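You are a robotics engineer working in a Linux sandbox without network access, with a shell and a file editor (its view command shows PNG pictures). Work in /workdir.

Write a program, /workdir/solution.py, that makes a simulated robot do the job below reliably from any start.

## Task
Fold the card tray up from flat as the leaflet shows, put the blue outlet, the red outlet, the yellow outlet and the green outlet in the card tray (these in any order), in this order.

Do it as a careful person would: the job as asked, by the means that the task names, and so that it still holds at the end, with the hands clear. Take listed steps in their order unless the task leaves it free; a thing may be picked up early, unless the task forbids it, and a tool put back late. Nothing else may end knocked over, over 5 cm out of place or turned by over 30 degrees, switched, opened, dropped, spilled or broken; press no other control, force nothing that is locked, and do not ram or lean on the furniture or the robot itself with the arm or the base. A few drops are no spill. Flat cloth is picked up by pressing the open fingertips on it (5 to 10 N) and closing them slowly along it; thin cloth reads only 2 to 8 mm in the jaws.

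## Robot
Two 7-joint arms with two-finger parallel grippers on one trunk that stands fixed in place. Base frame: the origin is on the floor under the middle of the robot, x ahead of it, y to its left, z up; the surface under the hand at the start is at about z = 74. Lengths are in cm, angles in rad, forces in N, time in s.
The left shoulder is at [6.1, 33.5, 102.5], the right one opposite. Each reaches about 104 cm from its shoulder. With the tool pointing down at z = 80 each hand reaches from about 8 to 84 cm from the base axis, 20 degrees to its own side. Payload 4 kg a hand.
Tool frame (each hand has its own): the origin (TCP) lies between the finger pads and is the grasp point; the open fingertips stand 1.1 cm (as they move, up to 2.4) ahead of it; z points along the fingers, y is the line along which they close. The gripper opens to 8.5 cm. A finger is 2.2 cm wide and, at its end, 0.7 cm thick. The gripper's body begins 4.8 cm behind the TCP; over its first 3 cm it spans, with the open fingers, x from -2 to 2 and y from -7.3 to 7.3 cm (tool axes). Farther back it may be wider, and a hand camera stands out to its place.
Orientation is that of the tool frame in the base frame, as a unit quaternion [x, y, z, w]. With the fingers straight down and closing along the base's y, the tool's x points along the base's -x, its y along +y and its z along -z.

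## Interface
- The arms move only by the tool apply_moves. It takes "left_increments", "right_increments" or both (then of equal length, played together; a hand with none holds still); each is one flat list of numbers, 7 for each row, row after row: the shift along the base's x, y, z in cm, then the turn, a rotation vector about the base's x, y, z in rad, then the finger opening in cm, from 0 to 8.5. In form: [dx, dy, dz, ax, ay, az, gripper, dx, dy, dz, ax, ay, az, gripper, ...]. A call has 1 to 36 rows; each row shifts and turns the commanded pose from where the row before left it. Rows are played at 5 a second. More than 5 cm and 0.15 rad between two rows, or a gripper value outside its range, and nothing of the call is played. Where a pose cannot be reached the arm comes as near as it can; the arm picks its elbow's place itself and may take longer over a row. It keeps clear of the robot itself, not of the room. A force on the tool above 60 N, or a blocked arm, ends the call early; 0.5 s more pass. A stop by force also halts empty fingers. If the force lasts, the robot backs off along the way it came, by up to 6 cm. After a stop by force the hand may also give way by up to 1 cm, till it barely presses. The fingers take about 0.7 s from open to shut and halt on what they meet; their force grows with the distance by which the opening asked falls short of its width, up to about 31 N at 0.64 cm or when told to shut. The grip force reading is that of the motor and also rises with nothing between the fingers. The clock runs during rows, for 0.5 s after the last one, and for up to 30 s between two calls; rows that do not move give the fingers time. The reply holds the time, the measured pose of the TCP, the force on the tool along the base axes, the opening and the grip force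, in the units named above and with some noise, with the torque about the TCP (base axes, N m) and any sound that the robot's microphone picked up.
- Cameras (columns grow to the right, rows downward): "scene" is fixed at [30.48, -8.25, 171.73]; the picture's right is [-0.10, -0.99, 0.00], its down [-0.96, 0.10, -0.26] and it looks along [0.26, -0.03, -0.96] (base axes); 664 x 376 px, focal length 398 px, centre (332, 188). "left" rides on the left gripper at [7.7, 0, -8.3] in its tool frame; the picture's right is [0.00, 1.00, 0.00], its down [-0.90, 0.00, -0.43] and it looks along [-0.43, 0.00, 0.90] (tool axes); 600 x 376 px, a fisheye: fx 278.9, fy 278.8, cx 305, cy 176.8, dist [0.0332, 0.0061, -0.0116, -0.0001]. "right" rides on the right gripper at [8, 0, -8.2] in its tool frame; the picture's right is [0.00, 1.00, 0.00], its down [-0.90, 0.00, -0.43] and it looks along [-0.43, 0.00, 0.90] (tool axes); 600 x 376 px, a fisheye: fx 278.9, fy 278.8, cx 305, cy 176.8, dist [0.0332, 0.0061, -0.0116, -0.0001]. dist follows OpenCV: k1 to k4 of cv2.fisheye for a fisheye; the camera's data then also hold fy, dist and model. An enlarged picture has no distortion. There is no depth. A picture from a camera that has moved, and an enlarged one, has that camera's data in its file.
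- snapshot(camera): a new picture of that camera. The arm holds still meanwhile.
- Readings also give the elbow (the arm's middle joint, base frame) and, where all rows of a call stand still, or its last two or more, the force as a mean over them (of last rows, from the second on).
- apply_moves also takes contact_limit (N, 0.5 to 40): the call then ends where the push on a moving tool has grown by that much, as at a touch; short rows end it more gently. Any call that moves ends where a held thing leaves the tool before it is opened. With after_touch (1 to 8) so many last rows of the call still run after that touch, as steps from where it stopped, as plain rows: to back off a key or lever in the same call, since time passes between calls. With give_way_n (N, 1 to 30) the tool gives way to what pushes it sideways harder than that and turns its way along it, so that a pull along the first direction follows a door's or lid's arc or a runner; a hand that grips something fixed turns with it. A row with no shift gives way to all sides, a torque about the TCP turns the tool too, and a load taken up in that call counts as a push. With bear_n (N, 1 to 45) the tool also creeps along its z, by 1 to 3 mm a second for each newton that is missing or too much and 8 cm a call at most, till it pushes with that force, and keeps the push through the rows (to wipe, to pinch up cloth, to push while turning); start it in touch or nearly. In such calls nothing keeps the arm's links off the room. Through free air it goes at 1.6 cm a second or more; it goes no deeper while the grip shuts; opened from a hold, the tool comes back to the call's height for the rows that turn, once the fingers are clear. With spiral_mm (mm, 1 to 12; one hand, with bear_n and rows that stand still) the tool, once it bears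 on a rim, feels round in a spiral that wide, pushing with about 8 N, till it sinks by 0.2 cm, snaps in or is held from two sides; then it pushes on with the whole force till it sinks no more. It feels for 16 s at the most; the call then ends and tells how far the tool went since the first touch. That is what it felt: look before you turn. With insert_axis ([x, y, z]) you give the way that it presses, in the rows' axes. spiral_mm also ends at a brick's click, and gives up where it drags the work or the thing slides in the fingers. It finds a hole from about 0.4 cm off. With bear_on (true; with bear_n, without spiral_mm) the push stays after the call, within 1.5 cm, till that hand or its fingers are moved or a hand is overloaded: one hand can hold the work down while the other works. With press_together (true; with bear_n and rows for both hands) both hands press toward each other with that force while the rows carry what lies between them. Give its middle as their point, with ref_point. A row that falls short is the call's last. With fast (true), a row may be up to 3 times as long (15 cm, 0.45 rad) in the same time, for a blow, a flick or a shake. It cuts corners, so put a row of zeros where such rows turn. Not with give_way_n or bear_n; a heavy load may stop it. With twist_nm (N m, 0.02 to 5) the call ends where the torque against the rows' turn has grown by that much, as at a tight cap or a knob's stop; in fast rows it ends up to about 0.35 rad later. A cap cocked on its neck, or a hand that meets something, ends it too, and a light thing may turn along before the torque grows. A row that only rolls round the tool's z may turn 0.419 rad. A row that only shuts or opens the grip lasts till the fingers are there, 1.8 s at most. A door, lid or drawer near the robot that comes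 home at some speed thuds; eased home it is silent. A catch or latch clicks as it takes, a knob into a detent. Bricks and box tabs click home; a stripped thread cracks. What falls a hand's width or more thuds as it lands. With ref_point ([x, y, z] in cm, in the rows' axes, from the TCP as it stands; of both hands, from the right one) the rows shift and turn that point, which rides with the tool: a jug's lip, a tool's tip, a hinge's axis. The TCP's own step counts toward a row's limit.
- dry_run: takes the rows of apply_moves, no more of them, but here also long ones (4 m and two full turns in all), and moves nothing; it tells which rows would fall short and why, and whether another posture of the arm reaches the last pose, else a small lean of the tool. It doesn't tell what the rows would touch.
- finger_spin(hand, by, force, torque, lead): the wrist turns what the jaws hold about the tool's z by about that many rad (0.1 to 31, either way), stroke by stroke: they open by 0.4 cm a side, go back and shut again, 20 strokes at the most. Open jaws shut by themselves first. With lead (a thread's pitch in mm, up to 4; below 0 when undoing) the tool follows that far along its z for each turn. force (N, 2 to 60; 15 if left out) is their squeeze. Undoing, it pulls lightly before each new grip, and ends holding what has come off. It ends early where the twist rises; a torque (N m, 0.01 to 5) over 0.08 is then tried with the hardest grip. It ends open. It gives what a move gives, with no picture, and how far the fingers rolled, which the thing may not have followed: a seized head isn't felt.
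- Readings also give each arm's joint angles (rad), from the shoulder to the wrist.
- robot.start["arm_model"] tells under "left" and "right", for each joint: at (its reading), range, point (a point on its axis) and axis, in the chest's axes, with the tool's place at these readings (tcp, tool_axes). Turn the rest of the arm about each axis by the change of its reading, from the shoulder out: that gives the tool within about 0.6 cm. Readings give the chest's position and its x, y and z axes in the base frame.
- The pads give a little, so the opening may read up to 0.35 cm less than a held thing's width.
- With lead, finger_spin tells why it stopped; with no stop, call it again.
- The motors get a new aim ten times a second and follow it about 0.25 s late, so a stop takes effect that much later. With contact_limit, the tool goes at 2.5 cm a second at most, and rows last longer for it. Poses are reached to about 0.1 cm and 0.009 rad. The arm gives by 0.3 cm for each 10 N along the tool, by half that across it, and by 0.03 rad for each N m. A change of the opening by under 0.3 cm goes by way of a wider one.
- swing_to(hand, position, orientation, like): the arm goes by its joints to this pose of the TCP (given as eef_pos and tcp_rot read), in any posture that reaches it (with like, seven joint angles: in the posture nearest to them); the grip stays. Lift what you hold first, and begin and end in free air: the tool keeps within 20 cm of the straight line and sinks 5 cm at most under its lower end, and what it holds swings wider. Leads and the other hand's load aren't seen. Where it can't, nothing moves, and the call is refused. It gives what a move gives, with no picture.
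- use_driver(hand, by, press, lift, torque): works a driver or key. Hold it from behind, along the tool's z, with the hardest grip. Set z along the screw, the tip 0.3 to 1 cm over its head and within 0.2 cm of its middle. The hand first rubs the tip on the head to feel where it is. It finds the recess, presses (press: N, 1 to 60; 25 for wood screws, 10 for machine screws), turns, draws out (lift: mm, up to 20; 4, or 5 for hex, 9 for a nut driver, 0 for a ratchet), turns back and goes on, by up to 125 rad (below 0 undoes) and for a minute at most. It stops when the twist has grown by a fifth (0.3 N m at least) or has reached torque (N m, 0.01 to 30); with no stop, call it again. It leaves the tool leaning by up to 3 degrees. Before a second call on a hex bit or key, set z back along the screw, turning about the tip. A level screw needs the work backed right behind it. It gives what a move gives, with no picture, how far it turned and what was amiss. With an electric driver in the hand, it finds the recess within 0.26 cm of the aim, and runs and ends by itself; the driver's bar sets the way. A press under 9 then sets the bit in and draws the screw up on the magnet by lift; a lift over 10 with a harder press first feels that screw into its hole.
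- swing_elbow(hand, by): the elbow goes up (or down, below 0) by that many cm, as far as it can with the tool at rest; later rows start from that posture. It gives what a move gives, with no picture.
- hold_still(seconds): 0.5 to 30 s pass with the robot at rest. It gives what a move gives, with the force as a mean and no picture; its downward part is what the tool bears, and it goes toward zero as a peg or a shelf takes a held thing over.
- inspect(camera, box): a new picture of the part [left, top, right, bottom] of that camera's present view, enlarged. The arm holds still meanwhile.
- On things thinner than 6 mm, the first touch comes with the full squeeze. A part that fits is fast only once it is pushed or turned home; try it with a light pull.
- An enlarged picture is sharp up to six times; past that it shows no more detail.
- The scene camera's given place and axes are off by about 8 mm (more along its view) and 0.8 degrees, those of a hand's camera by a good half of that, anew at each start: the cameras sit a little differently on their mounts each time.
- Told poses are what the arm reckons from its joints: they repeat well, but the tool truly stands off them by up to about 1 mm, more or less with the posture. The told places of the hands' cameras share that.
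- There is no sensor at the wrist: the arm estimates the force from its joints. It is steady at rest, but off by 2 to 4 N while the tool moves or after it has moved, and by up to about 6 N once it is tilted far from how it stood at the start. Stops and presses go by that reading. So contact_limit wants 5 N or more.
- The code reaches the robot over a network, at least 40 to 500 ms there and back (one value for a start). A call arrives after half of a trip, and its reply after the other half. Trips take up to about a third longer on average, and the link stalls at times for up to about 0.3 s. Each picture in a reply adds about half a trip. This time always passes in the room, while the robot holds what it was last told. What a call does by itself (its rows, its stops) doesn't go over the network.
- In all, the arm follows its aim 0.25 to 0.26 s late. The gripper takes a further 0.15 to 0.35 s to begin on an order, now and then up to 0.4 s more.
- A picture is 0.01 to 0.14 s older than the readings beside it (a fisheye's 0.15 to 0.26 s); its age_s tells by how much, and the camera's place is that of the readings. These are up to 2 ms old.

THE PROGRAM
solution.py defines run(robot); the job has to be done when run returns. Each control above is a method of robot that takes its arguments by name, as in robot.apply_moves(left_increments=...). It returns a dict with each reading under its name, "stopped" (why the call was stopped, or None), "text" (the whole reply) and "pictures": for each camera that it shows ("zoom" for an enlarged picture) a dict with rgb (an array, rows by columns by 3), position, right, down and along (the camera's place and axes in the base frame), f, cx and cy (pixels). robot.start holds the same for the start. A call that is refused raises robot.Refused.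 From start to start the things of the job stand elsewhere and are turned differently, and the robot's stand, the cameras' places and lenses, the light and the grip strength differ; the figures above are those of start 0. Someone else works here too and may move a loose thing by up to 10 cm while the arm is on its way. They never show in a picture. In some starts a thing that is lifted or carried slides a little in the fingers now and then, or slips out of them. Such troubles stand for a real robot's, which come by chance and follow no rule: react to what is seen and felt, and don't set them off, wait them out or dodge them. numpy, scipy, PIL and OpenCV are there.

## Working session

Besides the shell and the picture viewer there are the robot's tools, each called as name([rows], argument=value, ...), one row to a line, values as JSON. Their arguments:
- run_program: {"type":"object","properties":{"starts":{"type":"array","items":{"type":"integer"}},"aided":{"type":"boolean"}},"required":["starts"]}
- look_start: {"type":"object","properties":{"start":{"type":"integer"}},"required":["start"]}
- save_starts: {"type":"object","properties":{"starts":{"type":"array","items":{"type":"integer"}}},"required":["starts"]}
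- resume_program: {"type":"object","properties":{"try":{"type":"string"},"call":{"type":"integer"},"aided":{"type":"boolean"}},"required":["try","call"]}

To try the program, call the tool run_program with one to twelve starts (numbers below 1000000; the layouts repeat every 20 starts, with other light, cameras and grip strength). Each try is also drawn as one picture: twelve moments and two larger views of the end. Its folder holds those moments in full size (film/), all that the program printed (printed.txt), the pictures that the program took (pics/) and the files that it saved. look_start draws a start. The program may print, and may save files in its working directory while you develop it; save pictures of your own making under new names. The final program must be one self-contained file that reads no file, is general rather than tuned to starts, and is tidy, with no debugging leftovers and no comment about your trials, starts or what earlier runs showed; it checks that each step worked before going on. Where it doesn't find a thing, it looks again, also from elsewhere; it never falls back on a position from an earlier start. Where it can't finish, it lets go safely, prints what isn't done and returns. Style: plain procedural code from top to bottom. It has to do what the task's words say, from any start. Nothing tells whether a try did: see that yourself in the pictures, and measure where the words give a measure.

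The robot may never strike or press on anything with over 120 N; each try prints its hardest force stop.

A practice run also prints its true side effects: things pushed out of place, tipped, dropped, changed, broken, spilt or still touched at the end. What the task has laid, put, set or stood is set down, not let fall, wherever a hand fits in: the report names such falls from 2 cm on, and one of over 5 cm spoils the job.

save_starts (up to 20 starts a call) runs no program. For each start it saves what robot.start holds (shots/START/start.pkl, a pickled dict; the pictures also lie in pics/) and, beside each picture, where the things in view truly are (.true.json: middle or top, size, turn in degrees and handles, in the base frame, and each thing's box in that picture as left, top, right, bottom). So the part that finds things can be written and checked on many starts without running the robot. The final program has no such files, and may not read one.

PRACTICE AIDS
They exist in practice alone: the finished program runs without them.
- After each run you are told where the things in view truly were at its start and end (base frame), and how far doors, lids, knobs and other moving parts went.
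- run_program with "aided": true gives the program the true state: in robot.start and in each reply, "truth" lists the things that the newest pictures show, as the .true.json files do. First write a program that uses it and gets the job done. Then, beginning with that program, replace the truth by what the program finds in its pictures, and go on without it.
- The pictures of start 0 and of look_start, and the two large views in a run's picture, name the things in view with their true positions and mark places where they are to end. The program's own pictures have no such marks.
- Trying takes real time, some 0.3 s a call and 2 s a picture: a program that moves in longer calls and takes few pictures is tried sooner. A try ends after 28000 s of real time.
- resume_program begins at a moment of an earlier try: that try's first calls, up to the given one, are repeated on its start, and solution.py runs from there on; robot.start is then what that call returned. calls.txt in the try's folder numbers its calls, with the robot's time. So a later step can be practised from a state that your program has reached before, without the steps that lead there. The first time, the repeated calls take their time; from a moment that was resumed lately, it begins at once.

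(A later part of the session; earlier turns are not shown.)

```bash
cd /workdir; cat w/p1.py w/p2.py
```

```text
"""Fold the card tray as the leaflet shows, then put the four outlets in it.

Lengths are in cm, angles in degrees. The tray frame has its origin on the
table under the middle of the tray's floor; u runs along the tray to the
robot's right, v away from the robot. A side s is +1 (right) or -1 (left); a
long wall w is -1 (front) or +1 (back). One hand pins the floor to the table
while the other one folds.
"""
import re
from itertools import product

import cv2
import numpy as np
from scipy.optimize import least_squares
from scipy.spatial.transform import Rotation

HAND = {1: 'right', -1: 'left'}
U, V, Z = np.eye(3)
TABLE = 74.0
SHOULDER = {s: np.array([6.1, -33.5 * s, 102.5]) for s in HAND}
WRIST = 31.0                    # from the wrist's centre to the TCP
NEAR, FAR = 25.4, 71.0          # usable span from shoulder to wrist
ELBOW_OUT = [-0.9, 1.1, -1.5, 1.9, 1.2, 1.2, -1.3]
ELBOW_UP = [-0.3, 1.0, -0.9, 1.9, 0.6, 0.7, -0.8]

S = {}                          # the robot and what is known of the room


class Trouble(Exception):
    """A step cannot be finished."""


# ---------------------------------------------------------------- geometry

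def vec(*parts):
    return np.array(parts, float)


def unit(a):
    return a / np.linalg.norm(a, axis=-1, keepdims=True)


def sin(angle):
    return np.sin(np.radians(angle))


def cos(angle):
    return np.cos(np.radians(angle))


def turn(axis, angle):
    return Rotation.from_rotvec(unit(axis) * np.radians(angle)).as_matrix()


def tool_axes(fingers, camera):
    """Tool orientation from where the fingers and the camera's side point."""
    z = unit(fingers)
    x = unit(camera - z * (camera @ z))
    return np.column_stack([x, np.cross(z, x), z])


def tip_ahead(opening):
    """How far the fingertips stand ahead of the TCP."""
    return np.sqrt(5.68 ** 2 - (opening / 2 - 0.544) ** 2) - 3.254


def to_base(points, place):
    """Points of a frame that stands on the table at place = (x, y, yaw)."""
    return points @ turn(Z, place[2]).T + vec(place[0], place[1], TABLE)


def from_base(points, place):
    return (points - vec(place[0], place[1], TABLE)) @ turn(Z, place[2])


def at(tip, axes, opening=0.0, place=None):
    """Hand pose for fingertips and axes given in the tray's or another frame."""
    place = S['tray'] if place is None else place
    axes = turn(Z, place[2]) @ axes
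    tcp = to_base(vec(*tip), place) - axes[:, 2] * tip_ahead(opening)
    return tcp, axes, opening


def azimuth(s, axes):
    """How far a hand's camera side is turned inward from straight ahead."""
    return (np.degrees(np.arctan2(s * axes[1, 0], axes[0, 0])) + 120) % 360 - 120


# ------------------------------------------------------------------ moving

def note(reply):
    S['now'] = reply
    S['clicks'] += sum(line.count('click') for line in reply['text'].split('\n')
                       if line.startswith('heard'))
    return reply


def pose(s):
    now, hand = S['now'], HAND[s]
    return (vec(*now[hand + '_eef_pos']),
            Rotation.from_quat(now[hand + '_tcp_rot']).as_matrix())


def opening(s):
    return S['now'][HAND[s] + '_opening']


def fingertips(s):
    tcp, axes = pose(s)
    return from_base(tcp + axes[:, 2] * tip_ahead(opening(s)), S['tray'])


def settle(s):
    """Count the next moves from where the hand really stands."""
    S['aim'][s] = (*pose(s), S['aim'][s][2])


def between(a, b, step, twist):
    """Poses from a (left out) to b, one row apart."""
    spin = Rotation.from_matrix(b[1] @ a[1].T).as_rotvec()
    count = int(np.ceil(max(1, np.linalg.norm(b[0] - a[0]) / step,
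                            np.linalg.norm(spin) / twist)))
    return [(a[0] + k * (b[0] - a[0]),
             Rotation.from_rotvec(k * spin).as_matrix() @ a[1],
             a[2] + k * (b[2] - a[2])) for k in np.arange(1, count + 1) / count]


def go(s, way, step=3.0, twist=0.14, **options):
    """Lead a hand through poses. Tell whether a touch ended the way."""
    todo = []
    for a, b in zip([S['aim'][s]] + way, way):
        todo += between(a, b, step, twist)
    while todo:
        batch, todo = todo[:36], todo[36:]
        rows = []
        for a, b in zip([S['aim'][s]] + batch, batch):
            spin = Rotation.from_matrix(b[1] @ a[1].T).as_rotvec()
            rows += [*(b[0] - a[0]), *spin, np.clip(b[2], 0, 8.5)]
        rows = {HAND[s] + '_increments': [float(x) for x in rows]}
        stop = note(S['robot'].apply_moves(**rows, **options))['stopped']
        if not stop:
            S['aim'][s] = batch[-1]
            tcp, axes = pose(s)
            if (np.linalg.norm(tcp - batch[-1][0]) > 2.0
                    or np.linalg.norm(axes - batch[-1][1]) > 0.3):
                settle(s)
                raise Trouble('the %s hand fell short of its aim' % HAND[s])
            continue
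        row = re.search(r'row (\d+)', stop)
        done = min(int(row.group(1)), len(batch)) if row else len(batch)
        S['aim'][s] = (*pose(s), batch[max(done, 1) - 1][2])
        if 'as much as was asked' in stop:
            return True
        if 'held thing' not in stop:
            raise Trouble('the %s hand was stopped: %s' % (HAND[s], stop))
        if S['load']:
            raise Trouble('the outlet slipped out of the fingers')
        # Card that springs off the fingers is reported like a lost load.
        rest = batch[done:] + todo or batch[-1:]
        return go(s, rest, step, twist, **options)
    return False


def glide(s, way, limit=10):
    """Move where the way should be free, and give up at any touch."""
    if go(s, way, step=0.5, contact_limit=limit):
        raise Trouble('the %s hand met something on its way' % HAND[s])


def shift(s, by, **options):
    tcp, axes, grip = S['aim'][s]
    return go(s, [(tcp + by, axes, grip)], **options)


def rise(s, height):
    """Draw the hand back along its fingers till the TCP is that high; a wrist that
    has turned nearly to its end turns back a little."""
    tcp, axes, grip = S['aim'][s]
    missing = TABLE + height - tcp[2]
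    roll = S['now'][HAND[s] + '_joint angles'][6]
    if missing > 0.1:
        back = turn(Z, -15 * s * np.sign(roll) * (abs(roll) > 2.95))
        go(s, [(tcp + axes[:, 2] * missing / axes[2, 2], back @ axes, grip)])
        settle(s)


def swing(s, target, posture=ELBOW_OUT):
    """Go by the joints through free air, into a posture with room to turn."""
    tcp, axes, _ = target
    roll = posture[6] + np.radians(azimuth(s, axes))
    note(S['robot'].swing_to(
        hand=HAND[s], position=tcp.tolist(), like=posture[:6] + [float(roll)],
        orientation=Rotation.from_matrix(axes).as_quat().tolist()))
    settle(s)
    go(s, [target])
    settle(s)


def park(s):
    """Take a hand out of the other one's way."""
    spot = vec(38, -52 * s, TABLE + 30)
    if np.linalg.norm(pose(s)[0] - spot) > 1:
        rise(s, 17)
        swing(s, (spot, tool_axes(-Z, -U), 8.5))


def wait(seconds):
    note(S['robot'].hold_still(seconds=seconds))


# ------------------------------------------------------------------ seeing

# Panels of the flat blank's quarter u > 0, v > 0, and the hinges that carry them.
CARD = 0.3
FLOOR = [(10.8, 6.65)]
WALL = [(10.5, 6.65), (10.5, 13.43)]
EAR = [(10.5, 6.9), (10.5, 13.25), (14.1, 13.03), (16.75, 11.68), (16.75, 7.25),
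       (16.4, 6.9)]
OUTER = [(10.8, 6.8), (17.6, 6.8)]
STRIP = [(17.6, 6.37), (18.35, 6.37)]
INNER = [(18.35, 6.37), (24.92, 6.1)]
TAB = [(24.9, 2.35), (24.9, 4.65), (25.15, 4.55), (25.15, 2.45)]


def slab(corners, mirror=(1, 1)):
    corners = np.vstack([corners, np.multiply(corners, mirror)])
    return np.array([(u, v, z) for u, v in corners for z in (0, CARD)])


def fold_u(points, u, angle):
    line = vec(u, 0, CARD / 2)
    return (points - line) @ turn(-V, angle).T + line


def fold_v(points, v, angle):
    line = vec(0, v, CARD / 2)
    return (points - line) @ turn(U, angle).T + line


def panels(folds):
    """(corners in the tray frame, whether its place is known) of each panel."""
    locked = any(folds['top', s] == 90 for s in HAND)
    found = [(slab(FLOOR + [(-10.8, 6.65)], (1, -1)), False)]
    for w in (-1, 1):
        angle = folds['wall', w]
        wall = fold_v(slab(WALL, (-1, 1)), 6.65, angle)
        found.append((wall * [1, w, 1], angle == 0 or locked))
        for s in HAND:
            ear = fold_v(fold_u(slab(EAR), 10.5, folds['ear', s, w]), 6.65, angle)
            found.append((ear * [s, w, 1], angle == 0))
    for s in HAND:
        angle, top = folds['end', s], folds['top', s]
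        rolled = [slab(INNER, (1, -1)), slab(TAB), slab(TAB) * [1, -1, 1]]
        rolled = [fold_u(part, 18.35, top) for part in rolled]
        rolled = [fold_u(part, 17.6, top) for part in rolled + [slab(STRIP, (1, -1))]]
        for part in rolled + [slab(OUTER, (1, -1))]:
            found.append((fold_u(part, 10.8, angle) * [s, 1, 1],
                          angle == 0 or top == 90))
    return found


def look(s, box=None):
    """A picture of a hand's camera, or an enlarged part of it."""
    wait(0.5)
    if box is None:
        view = S['robot'].snapshot(camera=HAND[s])['pictures'][HAND[s]]
    else:
        view = S['robot'].inspect(camera=HAND[s], box=box)['pictures']['zoom']
    return dict(view, side=s, tool=pose(s)[1])


def eye(view):
    """Place and axes of the camera, with the error of its mount taken out."""
    mount = S['mount'][view['side']]
    axes = np.array([view['right'], view['down'], view['along']])
    spin = Rotation.from_rotvec(view['tool'] @ np.radians(mount[3:])).as_matrix()
    return view['position'] + view['tool'] @ mount[:3], axes @ spin.T


def project(view, points):
    """Pixels (column, row) of base-frame points."""
    centre, axes = eye(view)
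    x, y, z = np.moveaxis((points - centre) @ axes.T, -1, 0)
    if view.get('model') == 'fisheye':
        radius = np.hypot(x, y) + 1e-9
        angle = np.minimum(np.arctan2(radius, z), 1.5)
        scale = angle * np.polyval([*view['dist'][::-1], 1], angle ** 2) / radius
    else:
        scale = 1 / np.maximum(z, 1e-3)
    return np.stack([view['cx'] + view['f'] * x * scale,
                     view['cy'] + view.get('fy', view['f']) * y * scale], -1) - 0.5


def sample(image, pixels):
    pixels = pixels.astype(np.float32)
    return cv2.remap(image, pixels[..., 0], pixels[..., 1], cv2.INTER_LINEAR)


def level_map(view, image, centre, half, scale, height=0.0):
    """A picture redrawn on a level square; columns along x, rows along y."""
    line = np.arange(-half * scale, half * scale + 1) / scale
    x, y = np.meshgrid(centre[0] + line, centre[1] + line)
    return sample(image, project(view, np.dstack([x, y, 0 * x + TABLE + height])))


def card_map(view):
    """+1 where a picture shows brown card, -1 on grey, 0 where it cannot tell."""
    if 'card' not in view:
        rgb = cv2.GaussianBlur(view['rgb'].astype(np.float32), (0, 0), 0.7) + 1
        tint = np.log(rgb[..., 0] / rgb[..., 2])
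        green = np.log(rgb[..., 1] ** 2 / rgb[..., 0] / rgb[..., 2]) / 2
        dark = rgb.max(2) < 0.42 * np.percentile(rgb.max(2), 75)
        greys = tint[~dark & (tint > -0.15) & (tint < 0.33)]
        grey = np.percentile(greys, 60) if greys.size else 0.15
        odd = dark | (tint > grey + 0.8) | (tint < grey - 0.3) | (abs(green) > 0.2)
        odd = cv2.morphologyEx(odd.astype(np.uint8), cv2.MORPH_OPEN, np.ones((4, 4)))
        odd = cv2.dilate(odd, np.ones((7, 7)))
        view['card'] = np.clip((tint - grey - 0.17) / 0.19, -1.3, 1.3) * (1 - odd)
    return view['card']


def cast(points, centre):
    """Where points seem to lie on the table, seen from centre."""
    stretch = (centre[2] - TABLE) / np.maximum(centre[2] - points[:, 2:], 1.0)
    return centre[:2] + (points[:, :2] - centre[:2]) * stretch


def drawing(view, place, parts, half, scale):
    """Convex parts (corners, shade) as the camera would see them, one over the
    other, drawn like a level map round place."""
    mask = np.zeros((2 * half * scale + 1,) * 2, np.uint8)
    centre = eye(view)[0]
    for corners, shade in parts:
        flat = (cast(to_base(corners, place), centre) - place[:2] + half) * scale
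        hull = cv2.convexHull(np.round(flat * 16).astype(np.int32))
        cv2.fillConvexPoly(mask, hull, shade, shift=4)
    return mask.astype(np.float32)


def silhouette(view, place, folds, half, scale):
    return drawing(view, place, [(part, 1) for part, _ in panels(folds)], half, scale)


def search(views, maps, template, place, turns, scale):
    """Slide and turn a template over the views' level maps round place. Gives the
    best score and its place."""
    best = (-np.inf, place)
    for yaw in place[2] + turns:
        score = sum(cv2.matchTemplate(seen, template(view, vec(*place[:2], yaw)),
                                      cv2.TM_CCORR) for view, seen in zip(views, maps))
        _, top, _, spot = cv2.minMaxLoc(score / len(views))
        if top > best[0]:
            best = (top, vec(*place[:2] + (vec(*spot) - len(score) // 2) / scale, yaw))
    return best


def search_tray(views, place, reach, swivel):
    def rim(view, place):
        mask = silhouette(view, place, S['folds'], 32, 2)
        mask -= cv2.blur(mask, (9, 9))
        return mask / abs(mask).sum()

    maps = [level_map(view, card_map(view), place, 32 + reach, 2) for view in views]
    return search(views, maps, rim, place, np.arange(-swivel, swivel + 1, 3), 2)


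def outline(view, place):
    """Points on the known panels' edges that stand against the table, each with
    its edge's direction, in the tray frame."""
    centre = eye(view)[0]
    covered = silhouette(view, place, S['folds'], 45, 8)
    points, ways = [np.zeros((0, 3))], [np.zeros((0, 3))]
    for corners, known in panels(S['folds']):
        flat = cast(to_base(corners, place), centre)
        ring = cv2.convexHull(flat.astype(np.float32), returnPoints=False).ravel()
        for i, j in zip(ring, np.roll(ring, -1)):
            length = np.linalg.norm(flat[j] - flat[i])
            if not known or length < 1.2:
                continue
            share = np.arange(0.4, length - 0.3, 0.4)[:, None] / length
            edge = corners[i] + share * (corners[j] - corners[i])
            outward = (flat[j] - flat[i])[::-1] * [1, -1] / length
            beside = cast(to_base(edge, place), centre) - place[:2] + 45
            free = sum(sample(covered, (beside + k * outward)[None] * 8)[0]
                       for k in (0.22, 0.6, 1.0)) < 0.2
            points.append(edge[free])
            ways.append(np.tile(unit(corners[j] - corners[i]), (free.sum(), 1)))
    return np.vstack(points), np.vstack(ways)


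def edges(view, place, reach):
    """Outline points, the pixels at which card ends near them, and the normals."""
    points, ways = outline(view, place)
    if not len(points):
        return points, points[:, :2], points[:, :2]
    pixels = project(view, to_base(points, place))
    along = unit(project(view, to_base(points + 0.1 * ways, place)) - pixels)
    normal = along[:, ::-1] * [-1, 1]
    steps = np.arange(-reach - 3, reach + 3.1, 0.5)
    lines = pixels[:, None] + steps[:, None] * normal[:, None]
    cut = sample(card_map(view), lines)
    # Wood has the card's tint but is lighter.
    wood = cut.min(1) > 0.4
    cut[wood] = -6 * np.log(sample(view['rgb'], lines).mean(2) + 1)[wood]
    peak = (cut[:, :-12] - cut[:, 12:] - 0.01 * abs(steps[6:-6])).argmax(1)
    cut = np.take_along_axis(cut, peak[:, None] + np.arange(13), 1)
    good = np.where(wood, cut[:, 0] - cut[:, -1] > 0.8,
                    (cut[:, 0] > 0.4) & (cut[:, -1] < -0.4))
    level = (cut[good] - cut[good, -1:]) / (cut[good, :1] - cut[good, -1:])
    offset = steps[peak[good]] + 0.5 * level.sum(1) - 0.25
    return points[good], pixels[good] + offset[:, None] * normal[good], normal[good]


def fit_tray(views, place, mounts=False):
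    """Lay the outline exactly on the card's edges; with mounts, also find how the
    hand cameras sit. Gives the place and the length of edge that bears it out in
    the least certain direction."""
    def misses(values):
        if mounts:
            S['mount'] = {1: values[3:9], -1: values[9:]}
        off = [((project(view, to_base(points, values)) - pixels) * normal).sum(1)
               for view, (points, pixels, normal) in zip(views, found)]
        return np.concatenate(off + [values[3:], 0.3 * (values[:3] - place)])

    values = np.r_[place, S['mount'][1], S['mount'][-1]][:15 if mounts else 3]
    for reach in (14, 7, 3) if mounts else (10, 4, 2):
        found = [edges(view, values[:3], reach) for view in views]
        values = least_squares(misses, values, loss='cauchy', f_scale=reach / 4).x
    agree = abs(misses(values)[:-len(values)]) < 1.5
    normals = np.vstack([normal for _, _, normal in found])[agree]
    return values[:3], 0.4 * np.linalg.eigvalsh(normals.T @ normals)[0]


def fold_angle(view, hinge, angles):
    """The angle of one hinge at which the silhouette agrees best with a view."""
    seen = level_map(view, card_map(view), S['tray'], 40, 4)
    scores = [(seen * silhouette(view, S['tray'], {**S['folds'], hinge: angle}, 40, 4))
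              .sum() for angle in angles]
    return angles[int(np.argmax(scores))]
```

```bash
cd /workdir; cat w/p3.py
```

```text
# -------------------------------------------------------- finding the tray

def overview(s, height=17, u=20):
    """Where a hand waits; its camera then sees its end of the tray from inside."""
    return at((u * s, 0, height), tool_axes(-Z, -s * U), 8.5)


def withdraw(s):
    rise(s, 17)
    swing(s, overview(s))


def locate_tray(s, viewpoint):
    """Update the tray's place from a viewpoint over it, or else from higher up."""
    for lift in (0, 10, 10):
        go(s, [viewpoint(lift)])
        view = look(s)
        note_outlets(view)
        place = search_tray([view], S['tray'], 13, 36)[1]
        place = search_tray([view], place, 3, 6)[1]
        place, proof = max(fit_tray([view], S['tray']), fit_tray([view], place),
                           key=lambda fit: fit[1])
        if proof > 5:
            moved = np.linalg.norm((place - S['tray']) * [1, 1, 0.3])
            S['tray'] = place
            if moved < 3:
                return view
    raise Trouble('the tray is not where the %s hand looks' % HAND[s])


def find_tray(s):
    """Look at one end of the tray, or at the other if this one is half folded."""
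    if 0 < S['folds']['top', s] < 90:
        s = -s
    u = 10 if S['folds']['top', s] == 90 else 20
    return locate_tray(s, lambda lift: overview(s, 17 + lift, u))


def survey():
    """Look over the table from high up for the tray and the outlets."""
    area = (vec(48, 0, -90), 40, 90) if S['tray'] is None else (S['tray'], 15, 45)
    found, S['outlets'], S['views'] = False, {}, []
    for x, y in ((50, 20), (38, 14), (60, 28)):
        for s in HAND:
            swing(s, (vec(x, -s * y, TABLE + 34), tool_axes(-Z, -U), 8.5))
        views = [look(s) for s in HAND]
        S['views'] += views
        for view in views:
            note_outlets(view)
        score, place = search_tray(views, *area)
        if score > 0.15 and not found:
            found, S['tray'] = True, search_tray(views, place, 4, 6)[1]
        if found and len({*S['outlets'], *S['stowed']}) == len(COLOURS):
            break
    if not found:
        raise Trouble('the tray is nowhere to be seen')


def calibrate(attempt):
    """Learn how the hand cameras sit, from views of the flat blank."""
    views = []
    for s in HAND:
        for camera, height in ((V, 9), (V, 22), (-s * U, 17), (-V, 22), (-V, 9)):
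            go(s, [at((18 * s, 0, height), tool_axes(-Z, camera), 8.5)])
            views.append(look(s))
        withdraw(s)
    S['mount'] = {s: np.zeros(6) for s in HAND}
    place = fit_tray(views, search_tray(views, S['tray'], 4, 6)[1], mounts=True)[0]
    for view in views:
        alone, proof = fit_tray([view], place)
        if proof < 3 or np.linalg.norm(alone[:2] - place[:2]) > 0.6:
            S['mount'] = {s: np.zeros(6) for s in HAND}
            raise Trouble('the views of the blank do not agree')
    S['tray'] = place
    # The table is known to reach as far as what lies on it.
    corners = to_base(np.vstack([part for part, _ in panels(S['folds'])]), place)
    S['table'] = np.vstack([corners[:, :2], *S['outlets'].values()]).min(0)


# ------------------------------------------------------------- making room

# For a job at the right end, in the tray frame: where the wrist of the working
# hand goes, where that of the pinning hand stands, and the patch of table
# (u from, to, v from, to) that the fingers need.
NEEDS = {
    'front wall': ([(6, -15.5, 33), (-1, -14.5, 33), (0, -2.5, 35)],
                   (-14, 3, 32), (0, 12, -17, -13)),
    'back wall': ([(6, 15.5, 33), (-1, 14.5, 33), (0, 2.5, 35)],
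                  (-14, -3, 32), (0, 12, 13, 17.5)),
    'ears': ([(15, -13.7, 35), (19.5, -9.5, 34), (19, -3, 34), (15, 14, 50)],
             (-16.5, 0, 31), (11, 19, -13, 13)),
    'end': ([(27, 2.5, 33), (26, 9, 33), (34, 0, 42), (9, 0, 35), (16, -8, 36)],
            (-16.5, 0, 31), (24, 29, -4, 9)),
}


def laid_out(points, places):
    """Points of the tray frame as x + iy in the base frame, for many places."""
    flat = np.array(points)[:, :2] @ [1, 1j]
    return (places @ [1, 1j, 0])[:, None] + np.outer(
        np.exp(1j * np.radians(places[:, 2])), flat)


def spare_reach(s, wrists, places):
    """How many cm an arm has to spare, near or far, with its wrist at these points."""
    wrists = np.array(wrists)
    span = np.hypot(abs(laid_out(wrists, places) - SHOULDER[s] @ [1, 1j, 0]),
                    TABLE + wrists[:, 2] - SHOULDER[s][2])
    return np.minimum(span.min(1) - NEAR, FAR - span.max(1))


def job_reach(job, s, places):
    worker, pinner, _ = NEEDS[job]
    return np.minimum(spare_reach(s, np.multiply(worker, [s, 1, 1]), places),
                      spare_reach(-s, np.multiply([pinner], [s, 1, 1]), places))


def gap_to_outlets(places, areas=()):
    """Least distance of the outlets from the card and from these areas."""
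    areas = [*areas] + [(min(part[:, 0]), max(part[:, 0]), min(part[:, 1]),
                         max(part[:, 1])) for part, _ in panels(S['folds'])]
    gap = np.full(len(places), 99.0)
    for x, y in S['outlets'].values():
        spot = (x + 1j * y - places @ [1, 1j, 0]) / np.exp(1j * np.radians(places[:, 2]))
        for u0, u1, v0, v1 in areas:
            nearest = np.clip(spot.real, u0, u1) + 1j * np.clip(spot.imag, v0, v1)
            gap = np.minimum(gap, abs(spot - nearest) - 3.8)
    return gap


def leeway(job, s, places):
    """By how many cm each place of the tray suits a job (below 0: it does not)."""
    u0, u1, v0, v1 = NEEDS[job][2]
    u0, u1 = sorted((s * u0, s * u1))
    corners = np.vstack([part for part, _ in panels(S['folds'])])
    lying = laid_out(corners[(corners[:, 2] < 0.01) & (corners[:, 1] > -6.9)], places)
    fingers = laid_out([(u0, v0), (u0, v1), (u1, v0), (u1, v1)], places)
    spare = [job_reach(job, s, places),
             gap_to_outlets(places, [(u0, u1, v0, v1)]) - 0.3,
             lying.real.min(1) - S['table'][0],
             lying.imag.min(1) - S['table'][1] + 1]
    if job == 'end':
        spare.append(fingers.imag.min(1) - S['table'][1] - 1)
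    if job != 'back wall':
        spare.append((20 - abs(places[:, 2] + 90)) / 5)
    if S['outlets']:        # the leaflet stands behind the row of outlets
        row = np.median([x for x, _ in S['outlets'].values()])
        spare.append(row - fingers.real.max(1))
    return np.min(spare, 0)


def best_place(jobs):
    """A place near by that suits the first job, and the later ones if it can."""
    here = S['tray']
    x, y, yaw = np.meshgrid(here[0] + np.arange(-12, 12.1, 0.5),
                            here[1] + np.arange(-15, 16), np.arange(-105, -74, 5))
    places = np.column_stack([x.ravel(), y.ravel(), yaw.ravel()])
    way = np.min([gap_to_outlets(here + k * (places - here))
                  for k in (0.15, 0.3, 0.5, 0.75)], 0)
    worth = 2 * np.minimum(way, np.minimum(gap_to_outlets(here[None]), 0.5))
    for (job, sides), weight in zip(jobs, [4] + [0.5] * len(jobs)):
        spare = np.max([leeway(job, s, places) for s in sides], 0)
        worth += weight * np.clip(spare, -0.5 if weight < 1 else None, 1)
    worth -= 0.08 * np.linalg.norm((places - here) * [1, 1, 0.3], axis=1)
    return places[worth.argmax()]


def pinch_wall(s, u, w, axes):
    """Take a long wall between the fingers, which sets it upright."""
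    go(s, [at((u, 7.5 * w, 17), axes, 5), at((u, 7.5 * w, 10), axes, 5)])
    settle(s)
    glide(s, [at((u, 7.5 * w, 4.2), axes, 5)])
    go(s, [at((u, 6.6 * w, 4.2), axes, 2)] * 2
       + [at((u, 6.6 * w, 4.2), axes, 0)] * 8, step=0.5)
    if not 0.1 < opening(s) < 0.6:
        raise Trouble('the long wall is not between the fingers')


def release_wall(s, u, w, axes):
    go(s, [at((u, 6.65 * w, 4.2), axes, 4)] * 5
       + [at((u, 7.1 * w, 4.2), axes, 4), at((u, 7.1 * w, 17), axes, 4)])


def make_room(jobs):
    """Unless the tray lies well for the next job, slide it by its front wall."""
    def spare(place):
        return max(leeway(jobs[0][0], s, place[None])[0] for s in jobs[0][1])

    if spare(S['tray']) > 0:
        return
    goal = best_place(jobs)
    if spare(goal) < spare(S['tray']) + 0.4:
        return
    ends = np.array([S['tray'], goal])
    s = max(HAND, key=lambda s: spare_reach(s, [(0, -7.5, 37)], ends).min())
    find_tray(s)
    park(-s)
    axes = tool_axes(-Z, -s * U)
    pinch_wall(s, 0, -1, axes)
    start = at((0, -6.65, 4.4), axes)
    S['tray'] = goal
    go(s, [start, at((0, -6.65, 4.4), axes), at((0, -6.65, 4.2), axes)],
       step=1, twist=0.05)
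    release_wall(s, 0, -1, axes)
    withdraw(s)
    withdraw(-s)
    find_tray(s)
    if np.linalg.norm((S['tray'] - goal) * [1, 1, 0.3]) > 1.5:
        raise Trouble('the tray did not follow the hand')


# ----------------------------------------------------------------- folding

def bear(s, force):
    """Have a hand push down with a force till it is next moved."""
    note(S['robot'].apply_moves(**{HAND[s] + '_increments': [0] * 21}, bear_n=force,
                                bear_on=True, insert_axis=[0, 0, -1]))
    tcp, axes = pose(s)
    S['aim'][s] = (tcp - force / 27 * Z, axes, 0)       # it is aimed into the table


def pin(s, spot, axes, posture):
    """Press the floor to the table with the hand opposite to side s."""
    find_tray(s)
    place = S['tray']
    swing(-s, at((*spot, 17), axes), posture)
    go(-s, [at((*spot, 9), axes)])
    glide(-s, [at((*spot, 2), axes)])
    if not go(-s, [at((*spot, -1), axes)], step=0.3, contact_limit=6):
        raise Trouble('the pinning hand felt no floor')
    bear(-s, 40)
    if S['folds']['top', s] == 0:
        find_tray(s)
    if (np.linalg.norm((S['tray'] - place) * [1, 1, 0.2]) > 0.8
            or fingertips(-s)[2] > 1.3):
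        raise Trouble('the floor is not pinned at the right spot')


def pin_inside(s):
    """Pin with the hand turned lengthwise, so that it fits between closed walls."""
    pin(s, (-4 * s, 0), tool_axes(vec(s * sin(22), 0, -cos(22)), -s * U), ELBOW_UP)


def get_under(s, hinge, out, across, camera, length, squeeze):
    """Bring a finger under the edge of a panel that lies flat.

    One finger presses against the edge and lifts it by friction while the hand
    rolls so that the other one stays low; then the hand turns the low finger in
    under the edge. Gives a function for poses of that finger, and the roll."""
    span, up = 4.7, 1.15
    roll = np.degrees(np.arcsin((up - 0.2) / span))
    table = 0

    def finger(reach, height, yaw, tilt, lifter=0):
        spin = turn(np.cross(out, across), yaw) @ turn(np.cross(across, Z), tilt)
        face = spin @ (across * span * (lifter - 0.5) - 1.1 * out)
        spot = hinge + out * reach + Z * (table + height) + across * span * lifter
        return at(spot - face, spin @ tool_axes(-Z, camera), span - 0.7)

    go(s, [finger(length + 1.1, height, 5, 0, 1) for height in (17, 8)])
    settle(s)
    glide(s, [finger(length + 1.1, 0.8, 5, 0, 1)])
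    if go(s, [finger(length + 1.1, -0.4, 5, 0, 1)], step=0.2, contact_limit=6):
        table = fingertips(s)[2] + 0.03
    go(s, [finger(length + 1.1, 0, 5, 0, 1), finger(length - squeeze, 0, 5, 0, 1)],
       step=0.3)
    go(s, [finger(np.sqrt(length ** 2 - (up * k) ** 2) - squeeze, up * k, 5,
                  roll * (k - 0.15) / 0.85, 1) for k in (0.15, 0.5, 1)], step=0.15)
    reach = np.sqrt(length ** 2 - up ** 2) - squeeze
    go(s, [finger(reach, up, 0, roll, 1), finger(reach, 0.2, -5, roll)],
       step=0.15, twist=0.03)
    return finger, roll


def fold_wall(s, w, squeeze):
    """Raise a long wall and bend it far over, so that it stays upright."""
    def push(angle):
        return finger(5.3 * cos(angle) + 0.15 * sin(angle),
                      0.15 + 5.3 * sin(angle) - 0.15 * cos(angle),
                      0, np.interp(angle, [80, 120], [0, 10]))

    pin(s, (-2.5 * s, -3 * w), tool_axes(vec(s * sin(20), 0, -cos(20)), V), ELBOW_OUT)
    swing(s, at((14 * s, 8 * w, 17), tool_axes(-Z, V), 4))
    finger, roll = get_under(s, vec(3.5 * s, 6.65 * w, 0), w * V, s * U, V, 6.78, squeeze)
    S['folds']['wall', w] = 88
    way = [finger(6.75 * cos(a) + 0.15 * sin(a) - np.interp(a, [30, 60], [0.5, 0.25]),
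                  6.75 * sin(a) - 0.95, np.interp(a, [30, 60], [-5, 0]),
                  np.interp(a, [20, 60], [roll, 0]))
           for a in (15, 20, 25, 30, 40, 50, 60)]
    go(s, way + [push(a) for a in np.linspace(80, 160, 8)], step=0.4)
    wait(8)
    go(s, [push(a) for a in np.linspace(160, 60, 7)], step=1.5)
    withdraw(s)
    angle = fold_angle(find_tray(s), ('wall', w), range(110, -1, -2))
    S['folds']['wall', w] = angle if angle > 8 else 0
    for side in HAND:
        S['folds']['ear', side, w] = -14 if angle > 8 else 0
    if angle < 76:
        raise Trouble('the long wall stands at only %d degrees' % angle)


def fold_ear(s, w):
    """Sweep an ear inward with the shut fingertips, low down, and hold it bent."""
    tips = np.array([(x, y * k, z) for x in (-1.1, 1.1) for k in (-1, 1)
                     for y, z in ((0.7, 0), (1.2, -0.6))])

    def push(angle, clear=0, height=1.5):
        radius = np.interp(angle, [45, 70, 115, 140], [4.5, 3.6, 3.6, 4.3])
        along = vec(s * cos(angle), -w * sin(angle), 0)
        behind = vec(s * sin(angle), w * cos(angle), 0)
        back = vec(s * sin(min(angle, 120)), w * cos(min(angle, 120)), 0)
        lean = np.interp(angle, [0, 45], [4, 12])
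        axes = tool_axes(-Z * cos(lean) - back * sin(lean), -back)
        offset = 0.15 + clear + max(tips @ axes.T @ behind)
        return at(vec(10.5 * s, 6.85 * w, height) + along * radius + behind * offset, axes)

    swing(s, push(0, 3.2, 17))
    go(s, [push(0, 3.2, 9)])
    settle(s)
    glide(s, [push(0, 3.2, 6), push(0, 2.6)])
    S['folds']['ear', s, w] = 85
    go(s, [push(a) for a in np.linspace(0, 151, 16)], step=0.8)
    wait(6)
    go(s, [push(a) for a in np.linspace(151, 70, 7)] + [push(70, 0, 17)], step=1.5)


def fold_ears(s):
    pin_inside(s)
    for w in (-1, 1):
        if S['folds']['ear', s, w] < 20:
            fold_ear(s, w)
    withdraw(s)
    view = find_tray(s)
    for w in (-1, 1):
        S['folds']['ear', s, w] = fold_angle(view, ('ear', s, w), [85, 10, 0, -15])
    if min(S['folds']['ear', s, w] for w in (-1, 1)) < 20:
        raise Trouble('an ear still stands out')


def raise_end(s, squeeze):
    """Lift the end flap by its tip and stand it up against the ears."""
    finger, roll = get_under(s, vec(18.2 * s, 4.7, 0), s * U, -V, -s * U, 6.72, squeeze)
    way = []
    for a in (4, 7, 10, 15, 20, 30, 40, 50, 62, 75, 90):
        bend = min(0.7 * a, 14)
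        along, last = np.interp(a, [62, 75], [6.4, 4.6]), a + 2 * bend
        reach = (6.8 * cos(a) + 0.75 * cos(a + bend) + along * cos(last)
                 + 0.15 * sin(last) - np.interp(a, [4, 15], [7.8, 7.5]))
        height = (6.8 * sin(a) + 0.75 * sin(a + bend) + along * sin(last)
                  - np.interp(a, [10, 50, 62, 75], [1, 1.8, 1.8, 0]))
        way.append(finger(reach, height, np.interp(a, [20, 50], [-5, 0]),
                          np.interp(a, [10, 50], [roll, 0])))
    go(s, way[:3], step=0.3)
    go(s, way[3:7], step=0.5)
    go(s, way[7:], step=0.7)
    go(s, way[:-6:-1], step=1.5)
    shift(s, turn(Z, S['tray'][2]) @ vec(3 * s, 0, 0))
    rise(s, 19)
    go(s, [overview(s)])
    S['folds']['top', s] = 12
    S['folds']['end', s] = fold_angle(look(s), ('end', s), range(0, 75, 4))
    if S['folds']['end', s] < 20:
        S['folds']['end', s] = S['folds']['top', s] = 0
        raise Trouble('the end flap did not come up')


def roll_end(s):
    """Roll the inner wall over the ears and squeeze it home.

    One finger leads the inner wall round; the other one sets the outer wall
    upright before the inner one comes down."""
    def inner(u, height, gap, tilt):
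        spot = (s * (u + gap / 2 * cos(tilt)), 0, height - gap / 2 * sin(tilt))
        return at(spot, tool_axes(vec(-s * sin(tilt), 0, -cos(tilt)), V), gap)

    if S['folds']['top', s] < 30:
        lead = [(24, 19, 6, 12), (24, 9, 6, 12), (19, 9.3, 6, 12), (15, 10.7, 6, 12),
                (12, 11.2, 6, 14), (9.8, 11.3, 6.5, 18), (7.9, 10.3, 7, 22),
                (6.6, 8.6, 7, 24)]
    else:                   # already half rolled
        lead = [(12, 19, 8, 30), (12, 8.8, 8, 30), (10.5, 8.8, 8, 30)]
    go(s, [inner(*row) for row in lead[:2]])
    settle(s)
    S['folds']['end', s] = S['folds']['top', s] = 55
    go(s, [inner(*row) for row in lead[2:]], step=0.7)
    go(s, [inner(6.4, 8.3, 5.6, 24), inner(6.4, 8.3, 5.1, 24), inner(6.1, 7.0, 5.05, 12),
           inner(6.1, 5.75, 5.0, 4), inner(6.8, 3.9, 4.3, 0), inner(7.9, 2.4, 3.1, 0),
           inner(8.9, 2.0, 2.1, 0)], step=0.25, twist=0.04)
    for height in np.arange(2.2, 3.3, 0.25):
        go(s, [inner(10.45, height, 0, 0)] * 6)
        if opening(s) < 1.15:
            break
    thickness = opening(s)
    go(s, [inner(10.45, 1.9, 0, 0)], step=0.15)
    go(s, [inner(8.95, 1.9, 3, 0)] * 4)
    rise(s, 14)
    if thickness > 1.15:
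        raise Trouble('the inner wall does not close on the ears')


def press_end(s):
    """Press on the rolled wall's top, so that its tabs snap into their slots."""
    axes = tool_axes(-Z, -s * U)
    go(s, [at((10.45 * s, 0, 10), axes)])
    settle(s)
    if not go(s, [at((10.45 * s, 0, 6.3), axes)], step=0.2, contact_limit=8):
        raise Trouble('the end wall is not under the fingers')
    shift(s, -0.95 * Z, step=0.2)


def close_end(s, squeeze):
    folds = S['folds']
    pin_inside(s)
    if folds['top', s] == folds['top', -s] == 0:
        for w in (-1, 1):
            axes = tool_axes(vec(-s * sin(15), 0.03 * w, -cos(15)), -s * U)
            pinch_wall(s, 6.5 * s, w, axes)
            release_wall(s, 6.5 * s, w, axes)
            folds['wall', w] = 88
        withdraw(s)
        find_tray(s)
    if folds['top', s] == 0:
        raise_end(s, squeeze)
    bear(-s, 20)
    roll_end(s)
    press_end(s)
    S['presses'][s] += 1
    withdraw(s)
    withdraw(-s)
    folds.update({('end', s): 90, ('top', s): 90, ('wall', -1): 86, ('wall', 1): 86})
    angle = fold_angle(find_tray(s), ('end', s), range(90, 30, -4))
    # Each tab clicks once; a wall that stays up after three presses holds as well.
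    tabs = 2 * sum(folds['top', side] == 90 for side in HAND)
    if angle < 80 or (S['clicks'] < tabs and S['presses'][s] < 3):
        folds['end', s], folds['top', s] = angle, 55
        raise Trouble('the tabs are not in their slots')
    S['clicks'] = tabs


def jobs_left():
    """The folds still to be made in the leaflet's order, each with the sides from
    which it can be made."""
    folds = S['folds']
    jobs = [(job, (1, -1)) for job, w in (('front wall', -1), ('back wall', 1))
            if folds['wall', w] < 70]
    jobs += [('ears', (s,)) for s in HAND if min(folds['ear', s, w] for w in HAND) < 20]
    return jobs + [('end', (s,)) for s in HAND if folds['top', s] != 90]


def fold_next(attempt):
    """Make the next fold; each new attempt lifts the card's edge a little otherwise."""
    jobs = jobs_left()
    job, sides = jobs[0]
    squeeze = (0.6, 0.75, 0.45)[attempt % 3]
    if job == 'front wall':
        s = max(sides, key=lambda s: job_reach(job, s, S['tray'][None])[0])
    else:
        make_room(jobs)
        s = max(sides, key=lambda s: leeway(job, s, S['tray'][None])[0]
                + 0.01 * job_reach(job, s, S['tray'][None])[0])
    if job == 'ears':
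        fold_ears(s)
    elif job == 'end':
        close_end(s, squeeze + 0.07)
    else:
        fold_wall(s, 1 if job == 'back wall' else -1, squeeze)
    withdraw(-s)
```

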